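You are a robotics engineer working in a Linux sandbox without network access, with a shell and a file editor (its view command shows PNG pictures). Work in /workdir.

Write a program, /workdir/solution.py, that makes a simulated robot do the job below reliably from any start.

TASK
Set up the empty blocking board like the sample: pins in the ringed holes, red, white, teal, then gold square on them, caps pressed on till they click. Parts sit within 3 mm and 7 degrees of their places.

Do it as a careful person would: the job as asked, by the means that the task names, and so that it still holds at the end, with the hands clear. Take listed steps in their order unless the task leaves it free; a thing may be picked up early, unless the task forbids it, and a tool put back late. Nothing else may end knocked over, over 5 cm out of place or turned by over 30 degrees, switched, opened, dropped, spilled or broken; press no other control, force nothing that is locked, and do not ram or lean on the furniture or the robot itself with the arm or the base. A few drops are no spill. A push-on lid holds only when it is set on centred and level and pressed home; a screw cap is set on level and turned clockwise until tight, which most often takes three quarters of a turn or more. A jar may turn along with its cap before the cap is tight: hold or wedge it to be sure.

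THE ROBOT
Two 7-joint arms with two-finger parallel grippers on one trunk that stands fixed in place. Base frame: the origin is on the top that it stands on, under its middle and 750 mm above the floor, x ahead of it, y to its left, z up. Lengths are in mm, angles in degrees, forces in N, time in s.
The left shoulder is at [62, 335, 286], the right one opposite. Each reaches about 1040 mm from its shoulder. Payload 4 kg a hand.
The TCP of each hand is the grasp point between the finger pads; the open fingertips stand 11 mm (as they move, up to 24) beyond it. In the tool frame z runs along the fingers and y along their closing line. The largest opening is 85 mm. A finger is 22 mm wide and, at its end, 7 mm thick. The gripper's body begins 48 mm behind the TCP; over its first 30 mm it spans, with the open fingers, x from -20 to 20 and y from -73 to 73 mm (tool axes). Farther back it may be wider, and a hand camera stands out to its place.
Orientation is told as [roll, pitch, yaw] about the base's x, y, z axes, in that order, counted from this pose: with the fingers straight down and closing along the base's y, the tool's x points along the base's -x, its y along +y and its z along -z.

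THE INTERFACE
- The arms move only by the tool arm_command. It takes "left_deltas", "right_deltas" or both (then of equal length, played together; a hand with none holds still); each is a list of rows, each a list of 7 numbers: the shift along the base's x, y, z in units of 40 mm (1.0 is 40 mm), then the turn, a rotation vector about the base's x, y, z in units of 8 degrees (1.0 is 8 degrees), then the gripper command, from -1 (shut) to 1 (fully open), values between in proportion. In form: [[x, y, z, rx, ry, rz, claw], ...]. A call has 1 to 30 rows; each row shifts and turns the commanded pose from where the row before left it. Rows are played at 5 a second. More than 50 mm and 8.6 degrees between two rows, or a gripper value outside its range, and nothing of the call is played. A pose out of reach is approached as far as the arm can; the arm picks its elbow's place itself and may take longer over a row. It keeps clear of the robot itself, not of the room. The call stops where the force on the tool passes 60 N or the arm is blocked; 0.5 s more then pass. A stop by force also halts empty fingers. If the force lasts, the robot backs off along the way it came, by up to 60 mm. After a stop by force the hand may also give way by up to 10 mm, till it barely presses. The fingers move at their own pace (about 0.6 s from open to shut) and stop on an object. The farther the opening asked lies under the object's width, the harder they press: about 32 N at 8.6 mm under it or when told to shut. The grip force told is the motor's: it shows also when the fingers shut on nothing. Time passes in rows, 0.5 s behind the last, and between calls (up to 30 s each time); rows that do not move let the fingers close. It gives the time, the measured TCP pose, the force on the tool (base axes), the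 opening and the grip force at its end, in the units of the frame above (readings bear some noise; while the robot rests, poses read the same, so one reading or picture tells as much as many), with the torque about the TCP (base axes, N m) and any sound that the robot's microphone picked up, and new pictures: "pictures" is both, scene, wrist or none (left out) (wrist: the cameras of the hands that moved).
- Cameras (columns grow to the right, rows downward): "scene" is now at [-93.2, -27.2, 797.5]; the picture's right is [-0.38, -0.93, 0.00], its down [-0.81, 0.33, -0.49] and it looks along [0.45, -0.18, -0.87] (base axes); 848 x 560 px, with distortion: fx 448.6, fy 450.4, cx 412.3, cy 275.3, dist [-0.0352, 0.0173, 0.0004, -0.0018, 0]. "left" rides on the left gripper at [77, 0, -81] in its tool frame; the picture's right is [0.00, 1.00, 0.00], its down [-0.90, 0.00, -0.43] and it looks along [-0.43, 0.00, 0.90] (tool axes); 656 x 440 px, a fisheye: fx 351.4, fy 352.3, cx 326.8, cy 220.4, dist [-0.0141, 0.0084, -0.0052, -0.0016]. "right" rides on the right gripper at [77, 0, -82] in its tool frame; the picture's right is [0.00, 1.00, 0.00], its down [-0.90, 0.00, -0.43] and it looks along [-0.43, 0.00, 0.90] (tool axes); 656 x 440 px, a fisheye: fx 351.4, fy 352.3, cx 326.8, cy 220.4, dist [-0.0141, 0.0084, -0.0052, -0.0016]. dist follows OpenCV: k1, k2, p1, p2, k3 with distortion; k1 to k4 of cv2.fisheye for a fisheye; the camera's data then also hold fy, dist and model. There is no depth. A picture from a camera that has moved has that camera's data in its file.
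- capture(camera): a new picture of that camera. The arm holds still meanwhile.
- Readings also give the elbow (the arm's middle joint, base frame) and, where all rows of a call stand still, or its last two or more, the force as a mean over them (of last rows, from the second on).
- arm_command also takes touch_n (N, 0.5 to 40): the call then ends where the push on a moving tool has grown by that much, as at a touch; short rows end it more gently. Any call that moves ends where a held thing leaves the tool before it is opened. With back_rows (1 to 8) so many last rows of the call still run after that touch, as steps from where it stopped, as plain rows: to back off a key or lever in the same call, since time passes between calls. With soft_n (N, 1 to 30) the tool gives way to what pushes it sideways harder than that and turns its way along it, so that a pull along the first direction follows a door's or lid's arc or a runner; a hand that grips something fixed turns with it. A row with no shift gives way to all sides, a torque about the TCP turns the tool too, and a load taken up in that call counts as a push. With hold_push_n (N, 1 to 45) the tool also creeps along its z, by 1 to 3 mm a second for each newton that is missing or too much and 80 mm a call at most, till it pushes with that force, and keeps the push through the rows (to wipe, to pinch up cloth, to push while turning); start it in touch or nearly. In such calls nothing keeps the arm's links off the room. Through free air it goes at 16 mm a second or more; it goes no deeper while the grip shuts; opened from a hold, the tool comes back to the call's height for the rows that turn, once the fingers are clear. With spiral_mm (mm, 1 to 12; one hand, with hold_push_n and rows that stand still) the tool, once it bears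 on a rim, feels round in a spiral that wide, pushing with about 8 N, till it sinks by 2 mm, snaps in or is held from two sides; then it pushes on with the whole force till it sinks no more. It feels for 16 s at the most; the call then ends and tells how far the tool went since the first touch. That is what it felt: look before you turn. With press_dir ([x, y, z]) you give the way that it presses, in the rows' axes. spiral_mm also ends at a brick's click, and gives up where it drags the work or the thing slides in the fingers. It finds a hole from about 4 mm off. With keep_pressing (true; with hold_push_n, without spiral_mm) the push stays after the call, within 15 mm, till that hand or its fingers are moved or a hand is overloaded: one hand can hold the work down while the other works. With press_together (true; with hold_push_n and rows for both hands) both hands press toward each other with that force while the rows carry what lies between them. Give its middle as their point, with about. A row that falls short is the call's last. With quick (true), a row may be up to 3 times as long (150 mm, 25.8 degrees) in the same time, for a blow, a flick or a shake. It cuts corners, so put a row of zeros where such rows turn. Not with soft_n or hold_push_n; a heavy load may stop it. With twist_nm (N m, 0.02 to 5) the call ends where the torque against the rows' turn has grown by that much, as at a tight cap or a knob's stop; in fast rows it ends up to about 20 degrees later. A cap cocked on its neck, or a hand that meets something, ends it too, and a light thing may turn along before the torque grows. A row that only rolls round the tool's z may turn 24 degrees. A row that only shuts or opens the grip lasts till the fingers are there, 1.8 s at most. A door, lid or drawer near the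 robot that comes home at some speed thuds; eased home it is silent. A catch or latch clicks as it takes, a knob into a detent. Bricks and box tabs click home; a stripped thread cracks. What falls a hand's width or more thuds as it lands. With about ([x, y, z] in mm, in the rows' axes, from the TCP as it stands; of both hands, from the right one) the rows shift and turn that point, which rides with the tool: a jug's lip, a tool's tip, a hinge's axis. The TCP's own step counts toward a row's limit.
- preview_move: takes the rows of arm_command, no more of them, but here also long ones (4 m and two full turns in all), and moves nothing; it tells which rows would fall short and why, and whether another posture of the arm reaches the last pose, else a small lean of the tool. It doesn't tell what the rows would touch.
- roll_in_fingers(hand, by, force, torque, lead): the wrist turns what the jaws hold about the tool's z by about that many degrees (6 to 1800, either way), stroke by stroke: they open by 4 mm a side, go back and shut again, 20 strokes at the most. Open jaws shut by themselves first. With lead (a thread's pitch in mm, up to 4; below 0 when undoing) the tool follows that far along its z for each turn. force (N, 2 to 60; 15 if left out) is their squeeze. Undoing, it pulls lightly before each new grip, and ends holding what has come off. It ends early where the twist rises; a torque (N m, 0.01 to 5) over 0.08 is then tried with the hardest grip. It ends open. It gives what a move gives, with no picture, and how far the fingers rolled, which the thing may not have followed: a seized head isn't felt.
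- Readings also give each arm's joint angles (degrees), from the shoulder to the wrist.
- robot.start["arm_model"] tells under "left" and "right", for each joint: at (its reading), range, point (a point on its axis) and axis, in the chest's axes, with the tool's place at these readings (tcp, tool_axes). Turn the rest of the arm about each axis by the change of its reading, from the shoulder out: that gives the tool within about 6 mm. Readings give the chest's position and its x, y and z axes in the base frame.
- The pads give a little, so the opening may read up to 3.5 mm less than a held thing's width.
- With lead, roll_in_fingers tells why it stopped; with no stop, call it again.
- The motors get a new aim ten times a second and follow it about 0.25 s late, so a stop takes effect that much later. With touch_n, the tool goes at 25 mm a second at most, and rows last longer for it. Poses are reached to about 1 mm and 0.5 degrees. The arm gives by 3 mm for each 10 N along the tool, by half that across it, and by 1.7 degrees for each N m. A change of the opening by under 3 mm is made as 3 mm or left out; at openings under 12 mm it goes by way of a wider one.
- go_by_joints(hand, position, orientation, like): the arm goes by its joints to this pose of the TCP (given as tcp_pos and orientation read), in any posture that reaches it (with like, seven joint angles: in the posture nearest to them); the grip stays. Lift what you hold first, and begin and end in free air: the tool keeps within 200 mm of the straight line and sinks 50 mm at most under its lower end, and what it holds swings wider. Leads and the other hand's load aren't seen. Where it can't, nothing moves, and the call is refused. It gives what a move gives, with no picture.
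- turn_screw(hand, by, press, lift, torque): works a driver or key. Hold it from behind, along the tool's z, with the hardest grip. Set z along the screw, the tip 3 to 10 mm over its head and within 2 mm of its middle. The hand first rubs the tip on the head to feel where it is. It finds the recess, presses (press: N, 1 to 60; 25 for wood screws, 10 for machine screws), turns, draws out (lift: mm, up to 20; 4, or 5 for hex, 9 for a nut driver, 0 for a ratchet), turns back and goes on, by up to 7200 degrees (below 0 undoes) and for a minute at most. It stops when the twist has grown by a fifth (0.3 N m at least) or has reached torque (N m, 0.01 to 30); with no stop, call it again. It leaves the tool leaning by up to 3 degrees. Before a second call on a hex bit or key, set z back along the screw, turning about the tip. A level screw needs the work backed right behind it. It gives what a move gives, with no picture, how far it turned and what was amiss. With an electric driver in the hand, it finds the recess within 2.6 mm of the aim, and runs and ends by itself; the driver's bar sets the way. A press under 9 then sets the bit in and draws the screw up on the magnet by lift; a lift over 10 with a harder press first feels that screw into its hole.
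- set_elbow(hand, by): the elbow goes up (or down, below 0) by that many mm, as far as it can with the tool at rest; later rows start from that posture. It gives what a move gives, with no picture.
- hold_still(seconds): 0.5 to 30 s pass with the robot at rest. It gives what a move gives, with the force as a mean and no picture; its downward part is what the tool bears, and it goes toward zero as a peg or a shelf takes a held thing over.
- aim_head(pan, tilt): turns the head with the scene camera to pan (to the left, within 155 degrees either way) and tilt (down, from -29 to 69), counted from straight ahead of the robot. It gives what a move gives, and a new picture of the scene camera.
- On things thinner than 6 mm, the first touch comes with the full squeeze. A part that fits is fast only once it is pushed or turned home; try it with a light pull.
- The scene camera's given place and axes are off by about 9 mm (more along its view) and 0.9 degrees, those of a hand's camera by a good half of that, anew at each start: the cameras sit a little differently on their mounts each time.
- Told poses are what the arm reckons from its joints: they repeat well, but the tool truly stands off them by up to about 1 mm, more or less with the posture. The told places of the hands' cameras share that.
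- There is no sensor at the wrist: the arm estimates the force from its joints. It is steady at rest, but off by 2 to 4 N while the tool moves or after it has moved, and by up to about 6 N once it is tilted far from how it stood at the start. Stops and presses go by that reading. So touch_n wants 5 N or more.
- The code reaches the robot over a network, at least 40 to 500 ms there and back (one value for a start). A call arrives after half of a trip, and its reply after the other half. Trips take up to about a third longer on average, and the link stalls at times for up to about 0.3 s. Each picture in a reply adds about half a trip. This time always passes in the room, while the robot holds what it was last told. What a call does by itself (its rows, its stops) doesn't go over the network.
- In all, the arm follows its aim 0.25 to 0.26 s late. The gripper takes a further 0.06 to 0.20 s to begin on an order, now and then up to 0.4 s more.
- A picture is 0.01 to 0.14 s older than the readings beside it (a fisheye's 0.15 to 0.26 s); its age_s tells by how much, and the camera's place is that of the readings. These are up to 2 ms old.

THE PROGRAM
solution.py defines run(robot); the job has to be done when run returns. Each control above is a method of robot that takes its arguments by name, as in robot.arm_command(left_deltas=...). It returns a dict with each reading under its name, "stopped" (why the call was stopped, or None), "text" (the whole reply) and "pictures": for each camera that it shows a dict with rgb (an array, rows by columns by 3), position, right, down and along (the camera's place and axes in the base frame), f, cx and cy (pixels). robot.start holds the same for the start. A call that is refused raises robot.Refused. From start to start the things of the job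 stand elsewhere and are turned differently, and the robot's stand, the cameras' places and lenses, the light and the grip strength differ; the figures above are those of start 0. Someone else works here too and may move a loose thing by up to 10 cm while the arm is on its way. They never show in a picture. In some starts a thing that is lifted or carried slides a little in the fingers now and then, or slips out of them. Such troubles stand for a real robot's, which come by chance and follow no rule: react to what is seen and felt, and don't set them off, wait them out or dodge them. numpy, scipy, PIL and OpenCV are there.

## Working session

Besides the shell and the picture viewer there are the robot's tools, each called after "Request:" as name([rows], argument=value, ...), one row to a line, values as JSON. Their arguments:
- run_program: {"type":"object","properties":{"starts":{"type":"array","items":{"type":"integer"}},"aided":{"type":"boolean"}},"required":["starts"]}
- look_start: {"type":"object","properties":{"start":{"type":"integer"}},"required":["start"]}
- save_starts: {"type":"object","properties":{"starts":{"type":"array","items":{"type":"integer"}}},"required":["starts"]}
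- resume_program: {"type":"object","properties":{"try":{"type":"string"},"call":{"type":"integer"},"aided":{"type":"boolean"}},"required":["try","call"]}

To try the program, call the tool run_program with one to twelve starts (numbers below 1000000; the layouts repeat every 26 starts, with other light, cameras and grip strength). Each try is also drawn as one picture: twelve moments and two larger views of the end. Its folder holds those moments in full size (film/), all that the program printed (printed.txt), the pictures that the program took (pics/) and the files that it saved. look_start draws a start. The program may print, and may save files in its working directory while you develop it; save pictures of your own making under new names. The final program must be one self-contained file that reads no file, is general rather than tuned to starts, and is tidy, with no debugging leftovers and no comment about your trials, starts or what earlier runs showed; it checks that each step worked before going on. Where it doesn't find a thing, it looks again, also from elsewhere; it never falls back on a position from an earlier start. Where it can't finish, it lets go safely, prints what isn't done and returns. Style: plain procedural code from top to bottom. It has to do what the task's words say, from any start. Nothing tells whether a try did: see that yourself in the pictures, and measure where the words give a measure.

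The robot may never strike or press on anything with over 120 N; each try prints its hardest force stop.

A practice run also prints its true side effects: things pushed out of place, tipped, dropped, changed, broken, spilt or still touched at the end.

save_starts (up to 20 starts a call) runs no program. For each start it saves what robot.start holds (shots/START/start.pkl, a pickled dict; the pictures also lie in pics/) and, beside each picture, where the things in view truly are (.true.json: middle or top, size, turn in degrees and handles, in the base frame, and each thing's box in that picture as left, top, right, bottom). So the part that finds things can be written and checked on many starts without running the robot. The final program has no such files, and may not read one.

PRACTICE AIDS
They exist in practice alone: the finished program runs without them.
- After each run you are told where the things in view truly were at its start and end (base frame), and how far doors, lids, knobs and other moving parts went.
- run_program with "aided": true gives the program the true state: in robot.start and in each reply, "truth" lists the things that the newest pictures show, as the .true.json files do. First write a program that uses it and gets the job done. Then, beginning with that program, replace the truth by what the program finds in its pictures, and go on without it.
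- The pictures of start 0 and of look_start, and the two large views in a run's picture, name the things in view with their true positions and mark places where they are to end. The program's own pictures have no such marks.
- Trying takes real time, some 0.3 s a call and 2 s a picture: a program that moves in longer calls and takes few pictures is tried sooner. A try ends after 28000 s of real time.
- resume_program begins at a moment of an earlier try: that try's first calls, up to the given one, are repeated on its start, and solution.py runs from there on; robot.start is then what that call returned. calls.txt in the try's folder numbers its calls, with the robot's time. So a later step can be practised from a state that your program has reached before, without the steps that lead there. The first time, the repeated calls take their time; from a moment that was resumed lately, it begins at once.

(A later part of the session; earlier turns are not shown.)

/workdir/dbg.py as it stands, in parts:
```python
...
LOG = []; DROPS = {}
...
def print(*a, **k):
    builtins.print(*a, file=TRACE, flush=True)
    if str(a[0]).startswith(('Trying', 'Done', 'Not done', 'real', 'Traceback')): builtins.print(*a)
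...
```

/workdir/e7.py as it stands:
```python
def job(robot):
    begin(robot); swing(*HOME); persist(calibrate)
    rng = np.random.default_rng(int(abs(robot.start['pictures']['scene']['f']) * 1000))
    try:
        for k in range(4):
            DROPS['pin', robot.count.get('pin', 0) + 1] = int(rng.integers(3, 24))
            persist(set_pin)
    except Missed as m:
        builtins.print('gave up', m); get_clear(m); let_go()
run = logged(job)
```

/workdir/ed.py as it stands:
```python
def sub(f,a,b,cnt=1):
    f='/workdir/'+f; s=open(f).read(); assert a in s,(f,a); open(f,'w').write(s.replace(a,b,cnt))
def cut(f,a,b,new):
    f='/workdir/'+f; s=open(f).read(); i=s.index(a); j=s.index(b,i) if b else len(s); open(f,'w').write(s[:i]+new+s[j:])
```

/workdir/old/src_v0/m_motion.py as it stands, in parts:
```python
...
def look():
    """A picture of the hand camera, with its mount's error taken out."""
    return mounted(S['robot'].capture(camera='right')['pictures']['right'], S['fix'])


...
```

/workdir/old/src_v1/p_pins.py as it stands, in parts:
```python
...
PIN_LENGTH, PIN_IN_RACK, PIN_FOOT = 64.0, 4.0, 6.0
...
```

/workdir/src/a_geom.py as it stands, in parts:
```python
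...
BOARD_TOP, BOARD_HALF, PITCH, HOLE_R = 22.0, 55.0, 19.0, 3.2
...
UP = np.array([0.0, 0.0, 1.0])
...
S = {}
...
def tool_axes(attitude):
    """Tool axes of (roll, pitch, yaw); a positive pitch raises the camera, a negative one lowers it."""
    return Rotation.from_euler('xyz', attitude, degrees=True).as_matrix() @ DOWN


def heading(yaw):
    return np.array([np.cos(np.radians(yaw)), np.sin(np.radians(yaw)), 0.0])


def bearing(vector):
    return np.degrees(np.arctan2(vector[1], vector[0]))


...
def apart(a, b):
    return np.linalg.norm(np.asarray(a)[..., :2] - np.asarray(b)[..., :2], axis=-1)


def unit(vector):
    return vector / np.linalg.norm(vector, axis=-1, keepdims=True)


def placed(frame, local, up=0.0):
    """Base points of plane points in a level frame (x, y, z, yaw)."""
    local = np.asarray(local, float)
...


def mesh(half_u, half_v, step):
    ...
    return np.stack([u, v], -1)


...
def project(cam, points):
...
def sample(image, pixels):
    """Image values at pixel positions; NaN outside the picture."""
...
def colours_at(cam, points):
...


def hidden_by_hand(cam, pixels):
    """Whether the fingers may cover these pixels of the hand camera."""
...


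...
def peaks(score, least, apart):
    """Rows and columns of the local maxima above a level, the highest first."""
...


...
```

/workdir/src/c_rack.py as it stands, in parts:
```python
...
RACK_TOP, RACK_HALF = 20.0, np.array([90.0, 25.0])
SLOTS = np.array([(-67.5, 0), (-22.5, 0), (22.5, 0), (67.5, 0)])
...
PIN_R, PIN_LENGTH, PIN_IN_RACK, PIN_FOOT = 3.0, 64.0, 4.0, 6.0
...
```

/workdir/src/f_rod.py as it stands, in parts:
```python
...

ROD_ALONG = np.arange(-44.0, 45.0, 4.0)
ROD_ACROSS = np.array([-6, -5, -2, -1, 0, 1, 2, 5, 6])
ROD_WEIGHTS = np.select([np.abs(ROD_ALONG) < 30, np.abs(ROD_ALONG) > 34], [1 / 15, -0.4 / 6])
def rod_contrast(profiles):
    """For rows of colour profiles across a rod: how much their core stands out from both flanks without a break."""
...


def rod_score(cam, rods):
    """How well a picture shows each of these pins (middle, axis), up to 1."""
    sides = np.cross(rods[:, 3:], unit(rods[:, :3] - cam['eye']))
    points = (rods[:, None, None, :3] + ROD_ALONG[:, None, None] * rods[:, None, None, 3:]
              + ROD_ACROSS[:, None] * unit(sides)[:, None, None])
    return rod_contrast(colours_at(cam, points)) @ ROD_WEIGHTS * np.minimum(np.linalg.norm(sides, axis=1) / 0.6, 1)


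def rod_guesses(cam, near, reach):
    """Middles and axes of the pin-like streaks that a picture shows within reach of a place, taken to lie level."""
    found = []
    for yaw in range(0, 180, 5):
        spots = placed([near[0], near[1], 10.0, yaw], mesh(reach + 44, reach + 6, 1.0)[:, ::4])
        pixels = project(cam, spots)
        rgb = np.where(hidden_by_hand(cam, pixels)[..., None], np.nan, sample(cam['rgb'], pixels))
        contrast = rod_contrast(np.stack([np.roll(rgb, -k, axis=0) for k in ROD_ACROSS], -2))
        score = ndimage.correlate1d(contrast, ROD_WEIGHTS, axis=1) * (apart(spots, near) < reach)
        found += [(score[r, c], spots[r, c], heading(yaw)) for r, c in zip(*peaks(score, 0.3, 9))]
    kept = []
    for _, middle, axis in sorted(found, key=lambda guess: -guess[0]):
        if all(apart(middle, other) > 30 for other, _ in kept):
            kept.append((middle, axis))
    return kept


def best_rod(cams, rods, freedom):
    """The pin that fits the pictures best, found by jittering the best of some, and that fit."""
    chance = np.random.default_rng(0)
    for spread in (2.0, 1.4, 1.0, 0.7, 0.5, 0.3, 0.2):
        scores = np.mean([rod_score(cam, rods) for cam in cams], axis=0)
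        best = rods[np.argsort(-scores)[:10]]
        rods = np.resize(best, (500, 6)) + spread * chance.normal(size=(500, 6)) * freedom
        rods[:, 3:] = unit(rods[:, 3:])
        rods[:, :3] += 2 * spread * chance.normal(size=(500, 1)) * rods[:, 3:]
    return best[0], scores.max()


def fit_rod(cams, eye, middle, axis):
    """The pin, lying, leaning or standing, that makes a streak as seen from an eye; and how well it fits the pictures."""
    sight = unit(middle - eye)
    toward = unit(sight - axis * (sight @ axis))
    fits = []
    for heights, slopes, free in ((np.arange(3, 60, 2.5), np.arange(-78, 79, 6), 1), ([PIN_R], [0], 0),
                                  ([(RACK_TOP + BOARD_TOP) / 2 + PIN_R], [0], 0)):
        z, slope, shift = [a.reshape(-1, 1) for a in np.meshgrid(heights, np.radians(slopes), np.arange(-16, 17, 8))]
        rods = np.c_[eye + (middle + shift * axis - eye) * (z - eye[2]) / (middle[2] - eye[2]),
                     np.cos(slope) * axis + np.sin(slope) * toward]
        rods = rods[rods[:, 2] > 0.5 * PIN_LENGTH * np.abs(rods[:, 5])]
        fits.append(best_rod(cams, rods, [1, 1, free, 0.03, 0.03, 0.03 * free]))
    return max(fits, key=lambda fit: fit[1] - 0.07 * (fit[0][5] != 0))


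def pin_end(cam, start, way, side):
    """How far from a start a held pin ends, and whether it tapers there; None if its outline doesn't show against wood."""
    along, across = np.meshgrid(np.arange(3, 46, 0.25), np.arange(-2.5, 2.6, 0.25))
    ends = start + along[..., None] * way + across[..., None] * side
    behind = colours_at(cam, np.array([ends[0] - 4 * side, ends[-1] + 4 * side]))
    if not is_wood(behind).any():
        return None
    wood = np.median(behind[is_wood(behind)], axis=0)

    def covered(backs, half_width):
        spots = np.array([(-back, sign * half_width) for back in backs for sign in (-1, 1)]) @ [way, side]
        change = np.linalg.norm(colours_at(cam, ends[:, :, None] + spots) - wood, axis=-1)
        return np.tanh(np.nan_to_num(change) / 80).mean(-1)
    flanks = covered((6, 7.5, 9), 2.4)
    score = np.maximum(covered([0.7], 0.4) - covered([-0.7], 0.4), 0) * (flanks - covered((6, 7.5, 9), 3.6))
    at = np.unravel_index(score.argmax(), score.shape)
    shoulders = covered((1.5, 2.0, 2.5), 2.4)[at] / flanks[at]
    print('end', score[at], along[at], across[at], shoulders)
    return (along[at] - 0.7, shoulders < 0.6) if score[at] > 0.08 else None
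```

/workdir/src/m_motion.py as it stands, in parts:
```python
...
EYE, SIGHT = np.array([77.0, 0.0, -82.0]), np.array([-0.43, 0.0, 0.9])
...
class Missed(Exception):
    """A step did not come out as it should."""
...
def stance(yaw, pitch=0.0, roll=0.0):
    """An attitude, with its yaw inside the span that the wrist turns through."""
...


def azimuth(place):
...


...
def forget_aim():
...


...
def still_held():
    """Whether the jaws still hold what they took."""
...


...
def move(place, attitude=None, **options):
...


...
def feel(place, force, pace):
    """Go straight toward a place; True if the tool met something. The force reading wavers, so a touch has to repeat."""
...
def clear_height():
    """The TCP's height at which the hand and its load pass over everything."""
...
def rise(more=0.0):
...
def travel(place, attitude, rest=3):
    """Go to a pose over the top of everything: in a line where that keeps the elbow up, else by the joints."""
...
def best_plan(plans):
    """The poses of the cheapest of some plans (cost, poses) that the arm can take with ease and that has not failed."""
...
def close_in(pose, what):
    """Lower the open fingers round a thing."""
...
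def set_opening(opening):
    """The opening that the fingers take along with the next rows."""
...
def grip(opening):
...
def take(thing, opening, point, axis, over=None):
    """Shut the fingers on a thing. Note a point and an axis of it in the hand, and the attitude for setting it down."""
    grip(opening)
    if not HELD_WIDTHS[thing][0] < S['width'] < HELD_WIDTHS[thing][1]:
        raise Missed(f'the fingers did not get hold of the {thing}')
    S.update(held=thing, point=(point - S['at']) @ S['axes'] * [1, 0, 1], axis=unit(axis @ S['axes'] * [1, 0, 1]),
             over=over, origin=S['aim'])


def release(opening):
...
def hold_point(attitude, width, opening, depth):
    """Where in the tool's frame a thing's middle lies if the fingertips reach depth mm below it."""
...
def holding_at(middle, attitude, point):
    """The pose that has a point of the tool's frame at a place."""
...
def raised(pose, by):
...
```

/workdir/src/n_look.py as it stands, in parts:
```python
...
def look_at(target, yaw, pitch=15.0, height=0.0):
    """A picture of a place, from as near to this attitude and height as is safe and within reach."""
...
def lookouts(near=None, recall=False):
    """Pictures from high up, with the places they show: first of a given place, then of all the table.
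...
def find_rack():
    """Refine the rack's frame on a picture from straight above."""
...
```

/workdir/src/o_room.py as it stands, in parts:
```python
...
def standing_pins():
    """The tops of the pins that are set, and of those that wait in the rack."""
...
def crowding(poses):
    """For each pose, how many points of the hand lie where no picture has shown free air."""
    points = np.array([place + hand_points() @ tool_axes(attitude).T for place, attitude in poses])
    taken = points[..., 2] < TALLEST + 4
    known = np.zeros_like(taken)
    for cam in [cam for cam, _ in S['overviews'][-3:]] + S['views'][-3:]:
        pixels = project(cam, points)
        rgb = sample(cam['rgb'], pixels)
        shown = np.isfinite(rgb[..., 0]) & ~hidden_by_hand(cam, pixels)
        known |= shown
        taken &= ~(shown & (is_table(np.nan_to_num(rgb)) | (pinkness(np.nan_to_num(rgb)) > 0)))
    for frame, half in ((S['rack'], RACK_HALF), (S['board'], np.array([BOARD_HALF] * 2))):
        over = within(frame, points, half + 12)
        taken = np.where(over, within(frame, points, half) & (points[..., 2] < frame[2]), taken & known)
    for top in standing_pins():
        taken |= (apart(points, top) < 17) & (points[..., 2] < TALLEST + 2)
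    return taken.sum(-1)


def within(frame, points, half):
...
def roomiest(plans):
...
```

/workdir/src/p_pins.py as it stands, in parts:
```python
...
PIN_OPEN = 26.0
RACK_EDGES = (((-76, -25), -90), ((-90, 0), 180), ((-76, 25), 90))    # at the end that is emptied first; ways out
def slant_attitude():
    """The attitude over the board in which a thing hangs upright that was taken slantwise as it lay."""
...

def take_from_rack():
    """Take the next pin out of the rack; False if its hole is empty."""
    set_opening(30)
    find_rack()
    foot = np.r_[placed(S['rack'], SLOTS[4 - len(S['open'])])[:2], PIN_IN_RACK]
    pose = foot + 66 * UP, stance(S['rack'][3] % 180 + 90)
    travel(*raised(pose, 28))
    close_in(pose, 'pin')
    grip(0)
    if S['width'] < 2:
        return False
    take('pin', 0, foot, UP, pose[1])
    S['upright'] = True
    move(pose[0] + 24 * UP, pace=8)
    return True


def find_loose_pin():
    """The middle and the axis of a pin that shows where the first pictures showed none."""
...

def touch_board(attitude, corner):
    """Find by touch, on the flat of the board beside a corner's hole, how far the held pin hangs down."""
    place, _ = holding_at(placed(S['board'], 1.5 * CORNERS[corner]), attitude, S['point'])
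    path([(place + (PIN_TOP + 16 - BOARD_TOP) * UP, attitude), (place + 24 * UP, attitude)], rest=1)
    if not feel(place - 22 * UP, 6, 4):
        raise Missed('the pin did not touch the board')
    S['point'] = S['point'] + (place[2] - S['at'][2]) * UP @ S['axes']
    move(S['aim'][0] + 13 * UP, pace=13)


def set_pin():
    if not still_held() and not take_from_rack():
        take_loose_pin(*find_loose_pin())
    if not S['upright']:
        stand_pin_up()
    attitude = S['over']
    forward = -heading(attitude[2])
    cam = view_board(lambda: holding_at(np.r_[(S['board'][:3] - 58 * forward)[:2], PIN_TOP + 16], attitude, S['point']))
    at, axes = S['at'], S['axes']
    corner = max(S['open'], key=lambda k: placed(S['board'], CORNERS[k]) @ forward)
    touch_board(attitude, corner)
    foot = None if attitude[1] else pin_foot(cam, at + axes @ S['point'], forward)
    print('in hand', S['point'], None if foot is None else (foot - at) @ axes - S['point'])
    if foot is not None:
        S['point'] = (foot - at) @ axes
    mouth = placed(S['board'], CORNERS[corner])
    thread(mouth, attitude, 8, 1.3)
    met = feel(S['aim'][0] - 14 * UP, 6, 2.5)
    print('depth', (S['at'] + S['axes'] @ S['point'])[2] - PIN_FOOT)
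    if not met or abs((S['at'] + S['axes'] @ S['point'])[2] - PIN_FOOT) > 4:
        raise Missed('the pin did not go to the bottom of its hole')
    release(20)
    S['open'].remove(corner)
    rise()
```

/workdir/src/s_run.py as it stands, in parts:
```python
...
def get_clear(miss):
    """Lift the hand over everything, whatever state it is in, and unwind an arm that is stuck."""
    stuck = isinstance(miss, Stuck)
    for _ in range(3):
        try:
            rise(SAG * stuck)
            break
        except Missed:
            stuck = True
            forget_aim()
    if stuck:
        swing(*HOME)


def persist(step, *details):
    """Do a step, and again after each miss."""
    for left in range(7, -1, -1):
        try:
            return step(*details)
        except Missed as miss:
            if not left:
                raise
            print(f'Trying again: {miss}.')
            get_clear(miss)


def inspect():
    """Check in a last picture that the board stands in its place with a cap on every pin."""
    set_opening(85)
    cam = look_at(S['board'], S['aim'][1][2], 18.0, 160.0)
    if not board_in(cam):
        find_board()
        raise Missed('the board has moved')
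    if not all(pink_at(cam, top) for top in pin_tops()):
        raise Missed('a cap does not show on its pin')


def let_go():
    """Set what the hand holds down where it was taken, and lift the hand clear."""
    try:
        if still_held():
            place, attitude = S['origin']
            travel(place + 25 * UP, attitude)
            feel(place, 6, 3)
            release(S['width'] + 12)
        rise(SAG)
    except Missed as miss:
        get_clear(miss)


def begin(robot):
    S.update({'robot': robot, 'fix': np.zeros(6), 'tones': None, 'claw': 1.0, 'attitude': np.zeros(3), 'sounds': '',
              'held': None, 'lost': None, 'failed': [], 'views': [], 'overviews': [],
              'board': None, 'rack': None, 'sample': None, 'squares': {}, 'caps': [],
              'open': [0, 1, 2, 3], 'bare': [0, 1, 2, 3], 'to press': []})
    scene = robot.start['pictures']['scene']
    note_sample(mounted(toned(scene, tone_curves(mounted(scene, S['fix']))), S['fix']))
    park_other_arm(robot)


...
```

```bash
cd /workdir && cat > p1.py <<'E'
from ed import *
sub('src/f_rod.py',"""    return rod_contrast(colours_at(cam, points)) @ ROD_WEIGHTS * np.minimum(np.linalg.norm(sides, axis=1) / 0.6, 1)
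""","""    pixels = project(cam, points)
    contrast = rod_contrast(sample(cam['rgb'], pixels)) * ~hidden_by_hand(cam, pixels[:, :, 4])
    return contrast @ ROD_WEIGHTS * np.minimum(np.linalg.norm(sides, axis=1) / 0.5, 1)


def joint_score(cams, rods):
    return np.exp(np.mean([np.log(np.maximum(rod_score(cam, rods), 0.1)) for cam in cams], axis=0))
""")
sub('src/f_rod.py',"scores = np.mean([rod_score(cam, rods) for cam in cams], axis=0)","scores = joint_score(cams, rods)")
sub('src/f_rod.py',"peaks(score, 0.3, 9)","peaks(score, 0.45, 9)")
sub('src/f_rod.py',"""        rods = np.resize(best, (500, 6)) + spread * chance.normal(size=(500, 6)) * freedom
        rods[:, 3:] = unit(rods[:, 3:])
        rods[:, :3] += 2 * spread * chance.normal(size=(500, 1)) * rods[:, 3:]""","""        rods = np.resize(best, (300, 6)) + spread * chance.normal(size=(300, 6)) * freedom
        rods[:, 3:] = unit(rods[:, 3:])
        rods[:, :3] += 2 * spread * chance.normal(size=(300, 1)) * rods[:, 3:] * freedom[:3]""")
cut('src/f_rod.py','def fit_rod','def pin_end','''def streak_rods(eye, middle, axis, heights, slopes):
    """Pins at some heights and slopes that would make a level streak as seen from an eye."""
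    sight = unit(middle - eye)
    toward = unit(sight - axis * (sight @ axis))
    z, slope, shift = [a.reshape(-1, 1) for a in np.meshgrid(heights, np.radians(slopes), np.arange(-16, 17, 8))]
    return np.c_[eye + (middle + shift * axis - eye) * (z - eye[2]) / (middle[2] - eye[2]),
                 np.cos(slope) * axis + np.sin(slope) * toward]


def fit_rod(cams, *streak):
    """The lying or leaning pin that makes a streak, and how well it fits the pictures."""
    fits = [best_rod(cams, streak_rods(*streak, [floor + PIN_R], [0]), [1, 1, 0, 0.03, 0.03, 0]) for floor in FLOORS]
    rods = streak_rods(*streak, np.arange(5, 60, 2.5), np.arange(-78, 79, 6))
    low = rods[:, 2] - 0.5 * PIN_LENGTH * np.abs(rods[:, 5])
    fits.append(best_rod(cams, rods[np.abs(low - PIN_R) < 6], [1, 1, 1, 0.03, 0.03, 0.03]))
    return max(fits, key=lambda fit: fit[1] - 0.07 * (fit[0][5] != 0))


''')
sub('src/f_rod.py','ROD_ALONG = ','FLOORS = (0.0, (RACK_TOP + BOARD_TOP) / 2)\nROD_ALONG = ')
cut('src/p_pins.py','def take_from_rack','def touch_board','''def take_standing_pin(foot, yaw):
    """Take an upright pin by its top; False if there is none."""
    set_opening(30)
    pose = foot + 66 * UP, stance(yaw)
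    travel(*raised(pose, 28))
    close_in(pose, 'pin')
    grip(0)
    if S['width'] < 2:
        rise()
        return False
    take('pin', 0, foot, UP, stance(S['rack'][3] % 180 + 90))
    S['upright'] = True
    move(pose[0] + 24 * UP, pace=8)
    return True


def take_from_rack():
    set_opening(30)
    find_rack()
    foot = np.r_[placed(S['rack'], SLOTS[4 - len(S['open'])])[:2], PIN_IN_RACK]
    return take_standing_pin(foot, S['rack'][3] % 180 + 90)


def seen_before(rods):
    """How well the first pictures show the likeliest of some pins."""
    return max(rod_score(cam, rods).max() for cam in S['first views'])


def slant_views(target, yaws):
    cams = [look_at(target + 28 * heading(yaw), yaw, 0.0) for yaw in yaws]
    S['views'] += cams
    return cams


def standing_near(place):
    """Pins (middle, axis) that seem to stand near a place where none did before."""
    cams = slant_views(np.r_[place[:2], 40], azimuth(place) + np.array([90, 180, 270]))
    spots = placed([place[0], place[1], PIN_LENGTH / 2, 0], mesh(45, 45, 1.5))
    spots[..., 2] += BOARD_TOP * within(S['board'], spots, BOARD_HALF) + RACK_TOP * within(S['rack'], spots, RACK_HALF)
    rods = np.concatenate([spots, np.broadcast_to(UP, spots.shape)], -1)
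    score = joint_score(cams, rods.reshape(-1, 6)).reshape(spots.shape[:2])
    for row, col in list(zip(*peaks(score, 0.3, 9)))[:4]:
        rod, quality = best_rod(cams, rods[row, col][None], [1, 1, 0, 0.02, 0.02, 0])
        print('standing', rod, quality, seen_before(rod[None]))
        if quality > seen_before(rod[None]) + 0.3 and apart(rod, standing_pins()).min() > 10:
            yield rod


def loose_pins(place):
    """Pins (middle, axis) that show where the first pictures showed none: near a place at first, then anywhere."""
    examined = []
    for count, (cam, spot) in enumerate(lookouts(place)):
        for middle, axis in rod_guesses(cam, spot, 170)[:5]:
            level = streak_rods(cam['eye'], middle, axis, np.add(FLOORS, PIN_R), [0])
            if any(apart(middle, other) < 15 for other in examined) or seen_before(level) > 0.55:
                continue
            examined.append(middle)
            cams = slant_views(middle, bearing(axis) + np.array([90, 270])) + [cam]
            rod, quality = fit_rod(cams, cam['eye'], middle, axis)
            print('rod', middle, rod, quality, seen_before(rod[None]))
            steep = abs(rod[5]) > 0.85
            if quality > seen_before(rod[None]) + 0.45 and not (steep and apart(rod, standing_pins()).min() < 15):
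                yield rod
        if count == 0:
            yield from standing_near(place)


def pin_pose(middle, attitude, depth):
    return holding_at(middle, attitude, hold_point(attitude, 2 * PIN_R, PIN_OPEN, depth))


def take_lying_pin(middle, axis):
    """Take a lying or leaning pin crosswise, with the fingertips just off what it lies on."""
    plans = []
    for yaw in bearing(axis) + np.array([0, 180]):
        for pitch in range(-45, 46, 5):
            lean = abs(axis @ tool_axes(stance(yaw, pitch))[:, 2])
            for along in (0, 6, 12) if lean < 0.35 else ():
                pose = pin_pose(middle + along * axis * np.sign(axis @ heading(yaw)), stance(yaw, pitch), PIN_R)
                plans.append((15 * lean + along / 8, [pose, raised(pose, 60)]))
    pose, _ = roomiest(plans)
    set_opening(PIN_OPEN)
    travel(*raised(pose, 25))
    if feel(pose[0] - 5 * UP, 6, 3):
        if S['at'][2] > pose[0][2] + 4:
            S['failed'].append(pose)
            raise Missed('the fingers did not get round the pin')
        forget_aim()
        move(S['at'] + UP, rest=1)
    take('pin', 0, middle, axis)
    S['upright'] = False
    move(S['aim'][0] + 20 * UP, pace=7)


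def take_loose_pin():
    set_opening(0)
    for rod in loose_pins(S['rack'] if S['lost'] is None else S['lost']):
        middle, axis = rod[:3], rod[3:] * (1 if rod[5] >= 0 else -1)
        if axis[2] < 0.85:
            return take_lying_pin(middle, axis)
        # The pads set a leaning pin upright as they shut in the way of its lean.
        foot = middle + 0.3 * PIN_LENGTH * axis - 0.8 * PIN_LENGTH * UP
        yaws = bearing(axis) + np.arange(90, 450, 30 if axis[2] > 0.995 else 180)
        (_, attitude), = roomiest([(0.0, [(foot + 66 * UP, stance(yaw))]) for yaw in yaws])
        if take_standing_pin(foot, attitude[2]):
            return
        set_opening(0)
    raise Missed('the pin was not found')


def measure_held_pin():
    """Look at the end of the pin that is held crosswise, against the rack, and note its middle and the way to its tip."""
    way = S['axis'] * np.sign(S['axis'][0])
    start = S['point'] + way * (13 - S['point'][0]) / way[0]
    for spot in ((-40, 14), (-40, -14), (10, 14), (10, -14)):
        plans = []
        for yaw in S['rack'][3] + np.array([0, 180]):
            attitude = stance(yaw, 20)
            eye, end = np.array([EYE, start + 20 * way]) @ tool_axes(attitude).T
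            reach = (clear_height() + eye[2] - RACK_TOP) / (eye[2] - end[2])
            plans.append((0.0, [(placed(S['rack'], spot) - eye + reach * (eye - end), attitude)]))
        travel(*best_plan(plans)[0])
        seen = pin_end(look(), S['at'] + S['axes'] @ start, S['axes'] @ way, S['axes'][:, 1])
        if seen is not None:
            S.update(point=start + (seen[0] - PIN_LENGTH / 2) * way, axis=way if seen[1] else -way)
            return
    raise Missed('the end of the pin does not show')


def stand_pin_up():
    """Get the pin that is held crosswise to hang tip up: it is laid with its tip over the rack's edge and taken there."""
    find_rack()
    measure_held_pin()
    pitch, plans = np.degrees(np.arctan(S['axis'][2] / S['axis'][0])), []
    for spot, way in RACK_EDGES:
        edge, way = placed(S['rack'], spot, PIN_R), S['rack'][3] + way
        lay = holding_at(edge - 12 * heading(way), stance(way + 180 * (S['axis'][0] > 0), pitch), S['point'])
        plans.append((0.0, [pin_pose(edge + 9 * heading(way), stance(way + 180, -45), 7.5), lay]))
    pick, lay = roomiest(plans)
    travel(*raised(lay, 20))
    feel(lay[0] - 8 * UP, 6, 2.5)
    if S['at'][2] > lay[0][2] + 12:
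        raise Missed('the pin did not get down to the rack')
    middle, out = np.r_[(S['at'] + S['axes'] @ S['point'])[:2], RACK_TOP + PIN_R], -heading(pick[1][2])
    release(14)
    S['lost'] = middle
    move(S['aim'][0] + 25 * UP, pace=9)
    set_opening(PIN_OPEN)
    travel(*raised(pick, 22))
    close_in(pick, 'pin')
    take('pin', 0, middle - PIN_LENGTH / 2 * out, out, slant_attitude())
    S['upright'] = True
    move(pick[0] + 20 * UP, pace=7)


''')
sub('src/p_pins.py',"take_loose_pin(*find_loose_pin())","take_loose_pin()")
sub('src/m_motion.py',"over=over, origin=S['aim'])","over=over, origin=S['aim'], misses=0)")
cut('src/s_run.py','def persist','def inspect','''def put_back():
    """Set what the hand holds down where it was taken, and lift the hand clear."""
    try:
        if still_held():
            place, attitude = S['origin']
            travel(place + 25 * UP, attitude)
            feel(place, 6, 3)
            release(S['width'] + 12)
            S['lost'] = S['at']
        rise()
    except Missed as miss:
        get_clear(miss)


def persist(step, *details):
    """Do a step, and again after each miss, until one kind of miss keeps coming."""
    misses = []
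    while True:
        try:
            return step(*details)
        except Missed as miss:
            misses.append(str(miss))
            if misses.count(misses[-1]) > (2 if 'not found' in misses[-1] else 5) or len(misses) > 14:
                raise
            print(f'Trying again: {miss}.')
            get_clear(miss)
            S['misses'] += 1
            if S['misses'] >= 3:
                put_back()


''')
cut('src/s_run.py','def let_go','def begin','')
sub('src/s_run.py',"let_go()","put_back()")
sub('src/s_run.py',"'failed': [],","'misses': 0, 'failed': [],")
sub('e7.py','let_go()','put_back()')
sub('e7.py',"            persist(set_pin)\n","""            persist(set_pin)
        look_at(S['board'], 200)
        builtins.print([(t['centre'][2], t['tilt']) for t in LOG[-1]['reply']['truth'] if t['name'] == 'blocking pin'])
""")
sub('e7.py',"int(rng.integers(3, 24))","int(rng.integers(3, 17))")
sub('e7.py',"range(4)","range(3)")
E
python3 p1.py && ./mk.sh e7.py && python3 -c "import solution"; rm -f trace.txt; nproc
```

```text
2
```

Request:
run_program(starts=[411,412,413,414,415,416], aided=true)

```text
start 411: the program ran to its end; ended at 1752 s after 769 calls; force stops 0; side effects: none; picture: runs/022_start411/film.png
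truly, at the start (base frame, mm): blocking board middle [381.0, -189.0, 11.0], turned -162.0 degrees; blocking pin middle [531.0, -107.0, 36.0], turned 59.0 degrees; blocking pin middle [554.0, -68.0, 36.0], turned 59.0 degrees; blocking pin middle [577.0, -30.0, 36.0], turned 59.0 degrees; blocking pin middle [600.0, 9.0, 36.0], turned 59.0 degrees; granny square middle [188.0, -323.0, 19.0], turned 39.0 degrees; granny square middle [315.0, -338.0, 19.0], turned 39.0 degrees; granny square middle [245.0, -394.0, 19.0], turned 39.0 degrees; granny square middle [259.0, -267.0, 19.0], turned 39.0 degrees; pin cap middle [505.0, -214.0, 7.0], turned -19.0 degrees; pin cap middle [387.0, -397.0, 7.0], turned -98.0 degrees; pin cap middle [444.0, 72.0, 7.0], turned -126.0 degrees; pin cap middle [709.0, -75.0, 7.0], turned 114.0 degrees; rubber stamp middle [382.0, 28.0, 39.0], turned 45.0 degrees; kitchen scale middle [460.0, 219.0, 9.0], turned 45.0 degrees; kitchen scale tare button middle [559.0, 197.0, 19.0], slid to -0.0 (shut 0.0, open 2.0)
truly, at the end (base frame, mm): blocking board middle [382.0, -189.0, 11.0], turned -162.0 degrees; blocking pin middle [405.0, -202.0, 38.0], turned 12.0 degrees; blocking pin middle [436.0, -115.0, 32.0], turned 58.0 degrees; blocking pin middle [578.0, -30.0, 36.0], turned 59.0 degrees; blocking pin middle [602.0, 8.0, 36.0], turned 58.0 degrees; granny square middle [188.0, -323.0, 19.0], turned 39.0 degrees; granny square middle [315.0, -338.0, 19.0], turned 39.0 degrees; granny square middle [245.0, -394.0, 19.0], turned 39.0 degrees; granny square middle [259.0, -267.0, 19.0], turned 39.0 degrees; pin cap middle [505.0, -214.0, 7.0], turned -19.0 degrees; pin cap middle [387.0, -397.0, 7.0], turned -98.0 degrees; pin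 cap middle [444.0, 72.0, 7.0], turned -126.0 degrees; pin cap middle [709.0, -75.0, 7.0], turned 114.0 degrees; pin rack middle [567.0, -49.0, 10.0], turned 59.0 degrees; kitchen scale tare button middle [559.0, 197.0, 19.0], slid to -0.0 (shut 0.0, open 2.0); rubber stamp middle [382.0, 28.0, 39.0], turned 45.0 degrees
truly, parts that move: kitchen scale tare button slides from 0 (shut) to 2 (open) mm: -0 at the start, -0 to -0 on the way, -0 at the end; zero key slides from 0 (shut) to 2 (open) mm: -0 at the start, -0 to -0 on the way, -0 at the end; count key slides from 0 (shut) to 2 (open) mm: -0 at the start, -0 to -0 on the way, -0 at the end; press lever turns from 0 (shut) to 65 (open) degrees: -0 at the start, -0 to -0 on the way, -0 at the end
injected pin 1 [331.7, -159.3, 151.6]
Trying again: the pin is not in the hand.
Trying again: the fingers did not get round the pin.
injected pin 3 [363.2, -145.3, 158.2]
Trying again: the pin is not in the hand.
Trying again: the pin did not get down to the rack.
Trying again: the end of the pin does not show.
Trying again: the pin did not get down to the rack.
Trying again: the fingers did not get hold of the pin.
Trying again: the fingers did not get hold of the pin.
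Trying again: the pin did not get down to the rack.
Trying again: the pin did not get down to the rack.
Trying again: the pin did not get down to the rack.
gave up the pin did not get down to the rack
real 2571

start 412: the program ran to its end; ended at 401 s after 225 calls; force stops 0; side effects: none; picture: runs/022_start412/film.png
truly, at the start (base frame, mm): blocking board middle [396.0, -236.0, 11.0], turned 141.0 degrees; blocking pin middle [506.0, -82.0, 36.0], turned 46.0 degrees; blocking pin middle [537.0, -50.0, 36.0], turned 46.0 degrees; blocking pin middle [568.0, -17.0, 36.0], turned 46.0 degrees; blocking pin middle [599.0, 16.0, 36.0], turned 46.0 degrees; granny square middle [185.0, -381.0, 19.0], turned 64.0 degrees; granny square middle [306.0, -340.0, 19.0], turned 64.0 degrees; granny square middle [266.0, -421.0, 19.0], turned 64.0 degrees; granny square middle [225.0, -300.0, 19.0], turned 64.0 degrees; pin cap middle [470.0, -121.0, 7.0], turned -151.0 degrees; pin cap middle [282.0, -123.0, 7.0], turned 151.0 degrees; pin cap middle [644.0, -96.0, 7.0], turned 47.0 degrees; pin cap middle [714.0, -6.0, 7.0], turned 69.0 degrees; bead cup middle [368.0, 438.0, 30.0], turned 45.0 degrees; press ram middle [184.0, 453.0, 109.0], slid to -0.0 (shut 0.0, open 24.0); sorting bowl middle [286.0, 336.0, 23.0], turned 45.0 degrees
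truly, at the end (base frame, mm): blocking board middle [396.0, -236.0, 11.0], turned 141.0 degrees; blocking pin middle [317.0, -226.0, 3.0], turned 128.0 degrees; blocking pin middle [537.0, -50.0, 36.0], turned 46.0 degrees; blocking pin middle [568.0, -17.0, 36.0], turned 46.0 degrees; blocking pin middle [599.0, 16.0, 36.0], turned 46.0 degrees; granny square middle [185.0, -381.0, 19.0], turned 64.0 degrees; granny square middle [306.0, -340.0, 19.0], turned 64.0 degrees; granny square middle [266.0, -421.0, 19.0], turned 64.0 degrees; granny square middle [225.0, -300.0, 19.0], turned 64.0 degrees; pin cap middle [470.0, -121.0, 7.0], turned -151.0 degrees; pin cap middle [282.0, -123.0, 7.0], turned 151.0 degrees; pin cap middle [644.0, -96.0, 7.0], turned 47.0 degrees; pin cap middle [714.0, -6.0, 7.0], turned 69.0 degrees; count key middle [232.0, -100.0, 25.0], slid to -0.0 (shut 0.0, open 2.0); zero key middle [260.0, -72.0, 25.0], slid to -0.0 (shut 0.0, open 2.0); drying stand middle [245.0, -360.0, 8.0], turned 64.0 degrees
truly, parts that move: press ram slides from 0 (shut) to 24 (open) mm: -0 at the start, -0 to -0 on the way, -0 at the end; zero key slides from 0 (shut) to 2 (open) mm: -0 at the start, -0 to -0 on the way, -0 at the end; count key slides from 0 (shut) to 2 (open) mm: -0 at the start, -0 to -0 on the way, -0 at the end; kitchen scale tare button slides from 0 (shut) to 2 (open) mm: -0 at the start, -0 to -0 on the way, -0 at the end
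injected pin 1 [353.7, -195.8, 152.5]
Trying again: the pin is not in the hand.
Trying again: the fingers did not get round the pin.
Trying again: the fingers did not get round the pin.
Trying again: the fingers did not get round the pin.
Trying again: the fingers did not get round the pin.
Trying again: the fingers did not get round the pin.
gave up the fingers did not get round the pin
real 622

start 413: the program ran to its end; ended at 1353 s after 761 calls; force stops 0; side effects: none; picture: runs/022_start413/film.png
truly, at the start (base frame, mm): blocking board middle [415.0, -233.0, 11.0], turned 114.0 degrees; blocking pin middle [466.0, -96.0, 36.0], turned 51.0 degrees; blocking pin middle [494.0, -61.0, 36.0], turned 51.0 degrees; blocking pin middle [523.0, -27.0, 36.0], turned 51.0 degrees; blocking pin middle [551.0, 8.0, 36.0], turned 51.0 degrees; granny square middle [234.0, -349.0, 19.0], turned 39.0 degrees; granny square middle [361.0, -363.0, 19.0], turned 39.0 degrees; granny square middle [290.0, -419.0, 19.0], turned 39.0 degrees; granny square middle [304.0, -293.0, 19.0], turned 39.0 degrees; pin cap middle [642.0, -77.0, 7.0], turned -130.0 degrees; pin cap middle [659.0, -24.0, 7.0], turned -139.0 degrees; pin cap middle [516.0, -180.0, 7.0], turned -66.0 degrees; pin cap middle [589.0, -190.0, 7.0], turned 5.0 degrees; drying stand middle [297.0, -356.0, 8.0], turned 39.0 degrees; pin rack middle [509.0, -44.0, 10.0], turned 51.0 degrees; rubber stamp middle [382.0, 28.0, 39.0], turned 45.0 degrees
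truly, at the end (base frame, mm): blocking board middle [414.0, -228.0, 11.0], turned 114.0 degrees; blocking pin middle [439.0, -237.0, 38.0], turned -120.0 degrees; blocking pin middle [401.0, -244.0, 25.0], turned 27.0 degrees; blocking pin middle [424.0, -203.0, 38.0], turned -165.0 degrees; blocking pin middle [552.0, 9.0, 36.0], turned 51.0 degrees; granny square middle [234.0, -349.0, 19.0], turned 39.0 degrees; granny square middle [361.0, -363.0, 19.0], turned 39.0 degrees; granny square middle [290.0, -419.0, 19.0], turned 39.0 degrees; granny square middle [304.0, -293.0, 19.0], turned 39.0 degrees; pin cap middle [642.0, -77.0, 7.0], turned -130.0 degrees; pin cap middle [659.0, -24.0, 7.0], turned -139.0 degrees; pin cap middle [525.0, -176.0, 7.0], turned 22.0 degrees; pin cap middle [589.0, -190.0, 7.0], turned 5.0 degrees; drying stand middle [297.0, -356.0, 8.0], turned 39.0 degrees; zero key middle [260.0, -72.0, 25.0], slid to -0.0 (shut 0.0, open 2.0); count key middle [232.0, -100.0, 25.0], slid to -0.0 (shut 0.0, open 2.0)
truly, parts that move: zero key slides from 0 (shut) to 2 (open) mm: -0 at the start, -0 to -0 on the way, -0 at the end; count key slides from 0 (shut) to 2 (open) mm: -0 at the start, -0 to -0 on the way, -0 at the end; kitchen scale tare button slides from 0 (shut) to 2 (open) mm: -0 at the start, -0 to -0 on the way, -0 at the end
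injected pin 1 [453.9, -247.2, 151.8]
Trying again: the pin is not in the hand.
injected pin 4 [371.8, -194.9, 151.2]
Trying again: the pin is not in the hand.
Trying again: the pin did not go to the bottom of its hole.
injected pin 7 [430.1, -193.3, 111.2]
Trying again: the pin is not in the hand.
Trying again: the pin did not go to the bottom of its hole.
Trying again: the pin did not touch the board.
Trying again: the pin did not touch the board.
Trying again: the pin did not go to the bottom of its hole.
Trying again: the pin did not go to the bottom of its hole.
Trying again: the pin did not touch the board.
Trying again: the pin did not go to the bottom of its hole.
Trying again: the pin did not go to the bottom of its hole.
Trying again: the pin did not touch the board.
[(38.0, 180), (25.0, 90), (38.0, 0), (36.0, 0)]
real 2226

start 414: the program ran to its end; ended at 531 s after 304 calls; force stops 0; side effects: none; picture: runs/022_start414/film.png
truly, at the start (base frame, mm): blocking board middle [407.0, -200.0, 11.0], turned 147.0 degrees; blocking pin middle [446.0, -87.0, 36.0], turned 45.0 degrees; blocking pin middle [478.0, -56.0, 36.0], turned 45.0 degrees; blocking pin middle [510.0, -24.0, 36.0], turned 45.0 degrees; blocking pin middle [542.0, 7.0, 36.0], turned 45.0 degrees; granny square middle [238.0, -319.0, 19.0], turned 26.0 degrees; granny square middle [358.0, -361.0, 19.0], turned 26.0 degrees; granny square middle [277.0, -400.0, 19.0], turned 26.0 degrees; granny square middle [318.0, -280.0, 19.0], turned 26.0 degrees; pin cap middle [529.0, -109.0, 7.0], turned -19.0 degrees; pin cap middle [234.0, -187.0, 7.0], turned 159.0 degrees; pin cap middle [612.0, 5.0, 7.0], turned 8.0 degrees; pin cap middle [304.0, -103.0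, 7.0], turned 33.0 degrees; rubber stamp middle [382.0, 28.0, 39.0], turned 45.0 degrees; pin rack middle [494.0, -40.0, 10.0], turned 45.0 degrees; drying stand middle [298.0, -340.0, 8.0], turned 26.0 degrees
truly, at the end (base frame, mm): blocking board middle [407.0, -199.0, 11.0], turned 147.0 degrees; blocking pin middle [413.0, -225.0, 38.0], turned 134.0 degrees; blocking pin middle [433.0, -193.0, 38.0], turned -138.0 degrees; blocking pin middle [381.0, -204.0, 38.0], turned 88.0 degrees; blocking pin middle [543.0, 8.0, 36.0], turned 45.0 degrees; granny square middle [238.0, -319.0, 19.0], turned 26.0 degrees; granny square middle [358.0, -361.0, 19.0], turned 26.0 degrees; granny square middle [277.0, -400.0, 19.0], turned 26.0 degrees; granny square middle [318.0, -280.0, 19.0], turned 26.0 degrees; pin cap middle [529.0, -109.0, 7.0], turned -19.0 degrees; pin cap middle [234.0, -187.0, 7.0], turned 159.0 degrees; pin cap middle [612.0, 5.0, 7.0], turned 8.0 degrees; pin cap middle [304.0, -103.0, 7.0], turned 33.0 degrees; drying stand middle [298.0, -340.0, 8.0], turned 26.0 degrees; zero key middle [260.0, -72.0, 25.0], slid to -0.0 (shut 0.0, open 2.0); count key middle [232.0, -100.0, 25.0], slid to -0.0 (shut 0.0, open 2.0)
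truly, parts that move: zero key slides from 0 (shut) to 2 (open) mm: -0 at the start, -0 to -0 on the way, -0 at the end; count key slides from 0 (shut) to 2 (open) mm: -0 at the start, -0 to -0 on the way, -0 at the end; kitchen scale tare button slides from 0 (shut) to 2 (open) mm: -0 at the start, -0 to -0 on the way, -0 at the end
injected pin 1 [416.1, -239.0, 132.4]
Trying again: the pin is not in the hand.
injected pin 4 [422.6, -107.4, 158.2]
Trying again: the pin is not in the hand.
injected pin 7 [366.6, -158.2, 157.4]
Trying again: the pin is not in the hand.
[(38.0, 0), (38.0, 0), (38.0, 0), (36.0, 0)]
real 883

start 415: the program ran to its end; ended at 2865 s after 1328 calls; force stops 0; side effects: none; picture: runs/022_start415/film.png
truly, at the start (base frame, mm): blocking board middle [372.0, -162.0, 11.0], turned 55.0 degrees; blocking pin middle [489.0, -116.0, 36.0], turned 31.0 degrees; blocking pin middle [527.0, -92.0, 36.0], turned 31.0 degrees; blocking pin middle [566.0, -69.0, 36.0], turned 31.0 degrees; blocking pin middle [604.0, -46.0, 36.0], turned 31.0 degrees; granny square middle [257.0, -366.0, 19.0], turned 42.0 degrees; granny square middle [384.0, -373.0, 19.0], turned 42.0 degrees; granny square middle [317.0, -433.0, 19.0], turned 42.0 degrees; granny square middle [324.0, -306.0, 19.0], turned 42.0 degrees; pin cap middle [471.0, -227.0, 7.0], turned 77.0 degrees; pin cap middle [250.0, -212.0, 7.0], turned -41.0 degrees; pin cap middle [430.0, -44.0, 7.0], turned -167.0 degrees; pin cap middle [586.0, 72.0, 7.0], turned -32.0 degrees; rubber stamp middle [382.0, 28.0, 39.0], turned 45.0 degrees; zero key middle [260.0, -72.0, 25.0], slid to -0.0 (shut 0.0, open 2.0); index card middle [290.0, 120.0, 0.0],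 turned 135.0 degrees
truly, at the end (base frame, mm): blocking board middle [363.0, -94.0, 11.0], turned 55.0 degrees; blocking pin middle [368.0, -121.0, 38.0], turned 96.0 degrees; blocking pin middle [449.0, -72.0, 32.0], turned 35.0 degrees; blocking pin middle [565.0, -70.0, 36.0], turned 31.0 degrees; blocking pin middle [604.0, -46.0, 36.0], turned 31.0 degrees; granny square middle [257.0, -366.0, 19.0], turned 42.0 degrees; granny square middle [383.0, -373.0, 19.0], turned 42.0 degrees; granny square middle [317.0, -433.0, 19.0], turned 42.0 degrees; granny square middle [324.0, -306.0, 19.0], turned 42.0 degrees; pin cap middle [471.0, -227.0, 7.0], turned 77.0 degrees; pin cap middle [250.0, -212.0, 7.0], turned -41.0 degrees; pin cap middle [430.0, -44.0, 7.0], turned -167.0 degrees; pin cap middle [586.0, 72.0, 7.0], turned -32.0 degrees; ink pad middle [157.0, 56.0, 8.0], turned 44.0 degrees; index card middle [290.0, 120.0, 0.0], turned 135.0 degrees; zero key middle [260.0, -72.0, 25.0], slid to -0.0 (shut 0.0, open 2.0)
truly, parts that move: zero key slides from 0 (shut) to 2 (open) mm: -0 at the start, -0 to -0 on the way, -0 at the end; count key slides from 0 (shut) to 2 (open) mm: -0 at the start, -0 to -0 on the way, -0 at the end; kitchen scale tare button slides from 0 (shut) to 2 (open) mm: -0 at the start, -0 to -0 on the way, -0 at the end; press ram slides from 0 (shut) to 24 (open) mm: -0 at the start, -0 to -0 on the way, -0 at the end
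injected pin 1 [379.3, -203.1, 111.9]
Trying again: the pin is not in the hand.
Trying again: the arm fell short.
Trying again: the fingers did not get round the pin.
injected pin 6 [372.5, -54.8, 157.7]
Trying again: the pin is not in the hand.
Trying again: the pin was not found.
Trying again: the fingers did not get round the pin.
Trying again: the fingers did not get hold of the pin.
Trying again: the fingers did not get hold of the pin.
Trying again: the fingers did not get hold of the pin.
Trying again: the fingers did not get round the pin.
Trying again: the fingers did not get round the pin.
Trying again: the fingers did not get round the pin.
Trying again: the fingers did not get round the pin.
gave up the fingers did not get round the pin
real 3952

start 416: the program ran to its end; ended at 578 s after 320 calls; force stops 0; side effects: none; picture: runs/022_start416/film.png
truly, at the start (base frame, mm): blocking board middle [413.0, -201.0, 11.0], turned -132.0 degrees; blocking pin middle [465.0, -52.0, 36.0], turned 13.0 degrees; blocking pin middle [509.0, -42.0, 36.0], turned 13.0 degrees; blocking pin middle [553.0, -31.0, 36.0], turned 13.0 degrees; blocking pin middle [596.0, -21.0, 36.0], turned 13.0 degrees; granny square middle [245.0, -388.0, 19.0], turned 50.0 degrees; granny square middle [372.0, -377.0, 19.0], turned 50.0 degrees; granny square middle [314.0, -446.0, 19.0], turned 50.0 degrees; granny square middle [303.0, -319.0, 19.0], turned 50.0 degrees; pin cap middle [510.0, -177.0, 7.0], turned -140.0 degrees; pin cap middle [272.0, -143.0, 7.0], turned -117.0 degrees; pin cap middle [255.0, -189.0, 7.0], turned 52.0 degrees; pin cap middle [501.0, -289.0, 7.0], turned 95.0 degrees; rubber stamp middle [382.0, 28.0, 39.0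], turned 45.0 degrees; zero key middle [260.0, -72.0, 25.0], slid to -0.0 (shut 0.0, open 2.0); count key middle [232.0, -100.0, 25.0], slid to -0.0 (shut 0.0, open 2.0)
truly, at the end (base frame, mm): blocking board middle [412.0, -201.0, 11.0], turned -132.0 degrees; blocking pin middle [413.0, -227.0, 38.0], turned -3.0 degrees; blocking pin middle [439.0, -200.0, 38.0], turned 9.0 degrees; blocking pin middle [385.0, -202.0, 38.0], turned 87.0 degrees; blocking pin middle [598.0, -20.0, 36.0], turned 13.0 degrees; granny square middle [245.0, -388.0, 19.0], turned 50.0 degrees; granny square middle [372.0, -377.0, 19.0], turned 50.0 degrees; granny square middle [314.0, -446.0, 19.0], turned 50.0 degrees; granny square middle [303.0, -319.0, 19.0], turned 50.0 degrees; pin cap middle [510.0, -177.0, 7.0], turned -140.0 degrees; pin cap middle [272.0, -143.0, 7.0], turned -117.0 degrees; pin cap middle [255.0, -189.0, 7.0], turned 52.0 degrees; pin cap middle [501.0, -289.0, 7.0], turned 95.0 degrees; zero key middle [260.0, -72.0, 25.0], slid to -0.0 (shut 0.0, open 2.0); count key middle [232.0, -100.0, 25.0], slid to -0.0 (shut 0.0, open 2.0); drying stand middle [308.0, -383.0, 8.0], turned 50.0 degrees
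truly, parts that move: zero key slides from 0 (shut) to 2 (open) mm: -0 at the start, -0 to -0 on the way, -0 at the end; count key slides from 0 (shut) to 2 (open) mm: -0 at the start, -0 to -0 on the way, -0 at the end; press ram slides from 0 (shut) to 24 (open) mm: -0 at the start, -0 to -0 on the way, -0 at the end; kitchen scale tare button slides from 0 (shut) to 2 (open) mm: -0 at the start, -0 to -0 on the way, -0 at the end
injected pin 1 [400.1, -145.0, 151.3]
Trying again: the pin is not in the hand.
Trying again: the pin is not in the hand.
injected pin 5 [454.6, -91.5, 157.9]
Trying again: the pin is not in the hand.
injected pin 7 [373.1, -202.5, 111.2]
Trying again: the pin is not in the hand.
[(38.0, 0), (38.0, 0), (38.0, 0), (36.0, 0)]
real 943
```

```bash
cd /workdir; cat > ev.sh <<'E'
#!/bin/bash
grep -E "^($2)" runs/$1*/trace.txt | sed -E 's/np.float(32|64)//g; s/([0-9]\.[0-9]{2})[0-9]+/\1/g; s/ +/ /g; s/Trying again/T/' | cut -c1-110
E
chmod +x ev.sh; for s in 411 412 413 415; do echo == $s; ./ev.sh 022_start$s "rod|end|standing|Trying|depth|in hand" | awk '!/^(rod|standing)/ || $(NF-1)>$NF+0.3' | head -22; done
```

```text
== 411
T: the pin is not in the hand.
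rod [222.81 -53.23 10. ] [221.63 -62.43 24.25 0.4 0.7 -0.59] 0.66 0.03
T: the fingers did not get round the pin.
rod [218.47 -84.77 10. ] [ 232.71 -100.43 22.71 -0.21 0.42 0.88] 0.62 0.25
standing [ 330.7 -158.45 54. -0.09 0.02 1. ] 0.63 0.02
in hand [ 0.15 -0. 65.69] [ 0.5 -1.5 0. ]
depth -0.30
T: the pin is not in the hand.
rod [215.84 -74.19 10. ] [224.78 -54.91 15.79 -0.24 0.55 -0.8 ] 0.46 0.16
rod [357.83 19.27 10. ] [372.53 22.33 17.25 0.16 0.18 -0.97] 0.46 0.03
rod [604. 6. 10.] [601.13 -2.18 24. 0.01 1. 0. ] 0.49 0.04
end 0.00 36.0 -2.5 1.00
end 0.00 4.25 -1.5 0.22
end 0.00 5.25 1.5 0.23
end 0.12 29.5 -1.5 1.12
T: the pin did not get down to the rack.
end 0.00 7.75 -2.25 0.83
end 0.01 5.0 -1.75 0.26
end 0.00 6.0 1.25 0.33
end 0.06 29.5 -1.5 1.02
T: the end of the pin does not show.
end 0.00 41.5 2.0 1.08
== 412
T: the pin is not in the hand.
rod [ 325.42 -226.91 10. ] [ 322.84 -227.62 3. 0.7 0.71 0. ] 0.69 0.00
T: the fingers did not get round the pin.
rod [ 325.42 -226.91 10. ] [ 323.01 -227.34 3. 0.71 0.71 0. ] 0.66 0.00
T: the fingers did not get round the pin.
rod [ 331.78 -210.65 10. ] [ 318.02 -222.67 3. 0.78 0.63 0. ] 0.84 0.09
T: the fingers did not get round the pin.
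rod [ 324.71 -226.21 10. ] [ 323.08 -227.55 3. 0.71 0.71 0. ] 0.70 0.00
T: the fingers did not get round the pin.
rod [ 325.42 -226.91 10. ] [ 323.51 -227.93 6.63 0.72 0.69 0.11] 0.70 0.0
T: the fingers did not get round the pin.
rod [ 324.71 -226.21 10. ] [ 324.63 -225.79 3. 0.7 0.71 0. ] 0.67 0.01
== 413
T: the pin is not in the hand.
rod [ 429.57 -243.59 10. ] [ 429.43 -242.9 24. -0.8 0.6 0. ] 0.82 0.04
end 0.30 16.0 0.0 0.72
in hand [-31.39 -0. 56.57] None
depth -0.32
T: the pin is not in the hand.
rod [ 348.2 -141.77 10. ] [ 348.38 -142.07 3. -0.38 0.92 0. ] 0.93 0.00
end 0.32 20.0 0.0 0.63
in hand [-29.79 0. 55.39] None
depth 5.10
T: the pin did not go to the bottom of its hole.
in hand [-17.86 -0.02 43.5 ] None
depth -2.95
T: the pin is not in the hand.
rod [ 478.47 -159.82 10. ] [ 478.25 -160.01 3. -0.95 0.32 0. ] 0.99 0.01
end 0.36 23.75 0.0 0.67
in hand [-30.91 0. 55.37] None
depth 4.11
T: the pin did not go to the bottom of its hole.
T: the pin did not touch the board.
T: the pin did not touch the board.
rod [ 504.03 -141.94 10. ] [ 506.94 -143.11 3. -0.79 0.61 0. ] 0.95 0.04
== 415
T: the pin is not in the hand.
rod [ 339.03 -245.9 10. ] [ 338.46 -251.5 3. -0.4 0.92 0. ] 0.99 0.05
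end 0.05 27.25 2.5 0.86
end 0.48 29.0 0.75 0.92
T: the arm fell short.
rod [ 471.88 -109.72 10. ] [ 473.4 -114.32 24. -0.5 0.87 0. ] 0.94 0.04
end 0.10 17.5 1.75 0.56
T: the fingers did not get round the pin.
rod [ 470.89 -104.78 10. ] [ 473.48 -112.92 24. -0.51 0.86 0. ] 0.94 0.03
end 0.10 27.75 2.5 0.79
in hand [-32.8 -0. 57.53] None
depth 0.32
T: the pin is not in the hand.
T: the pin was not found.
rod [220.47 20.86 10. ] [220.29 17.3 13.08 0.71 0.7 0.06] 0.67 0.26
rod [372.5 -79.21 10. ] [383.77 -85.22 35.43 -0.37 0.33 0.87] 0.52 0.00
rod [ 386. -384. 10.] [ 388.84 -372.39 3. 0.01 1. 0. ] 0.78 0.25
T: the fingers did not get round the pin.
rod [220.47 20.86 10. ] [196.72 -6.08 13.84 0.72 0.69 0.11] 0.72 0.33
rod [203.13 11.42 10. ] [211.97 15.01 24. 0.7 0.71 0. ] 0.64 0.0
T: the fingers did not get hold of the pin.
rod [224.71 27.93 10. ] [215.52 14.91 14.14 0.73 0.69 0.02] 0.70 0.0
```

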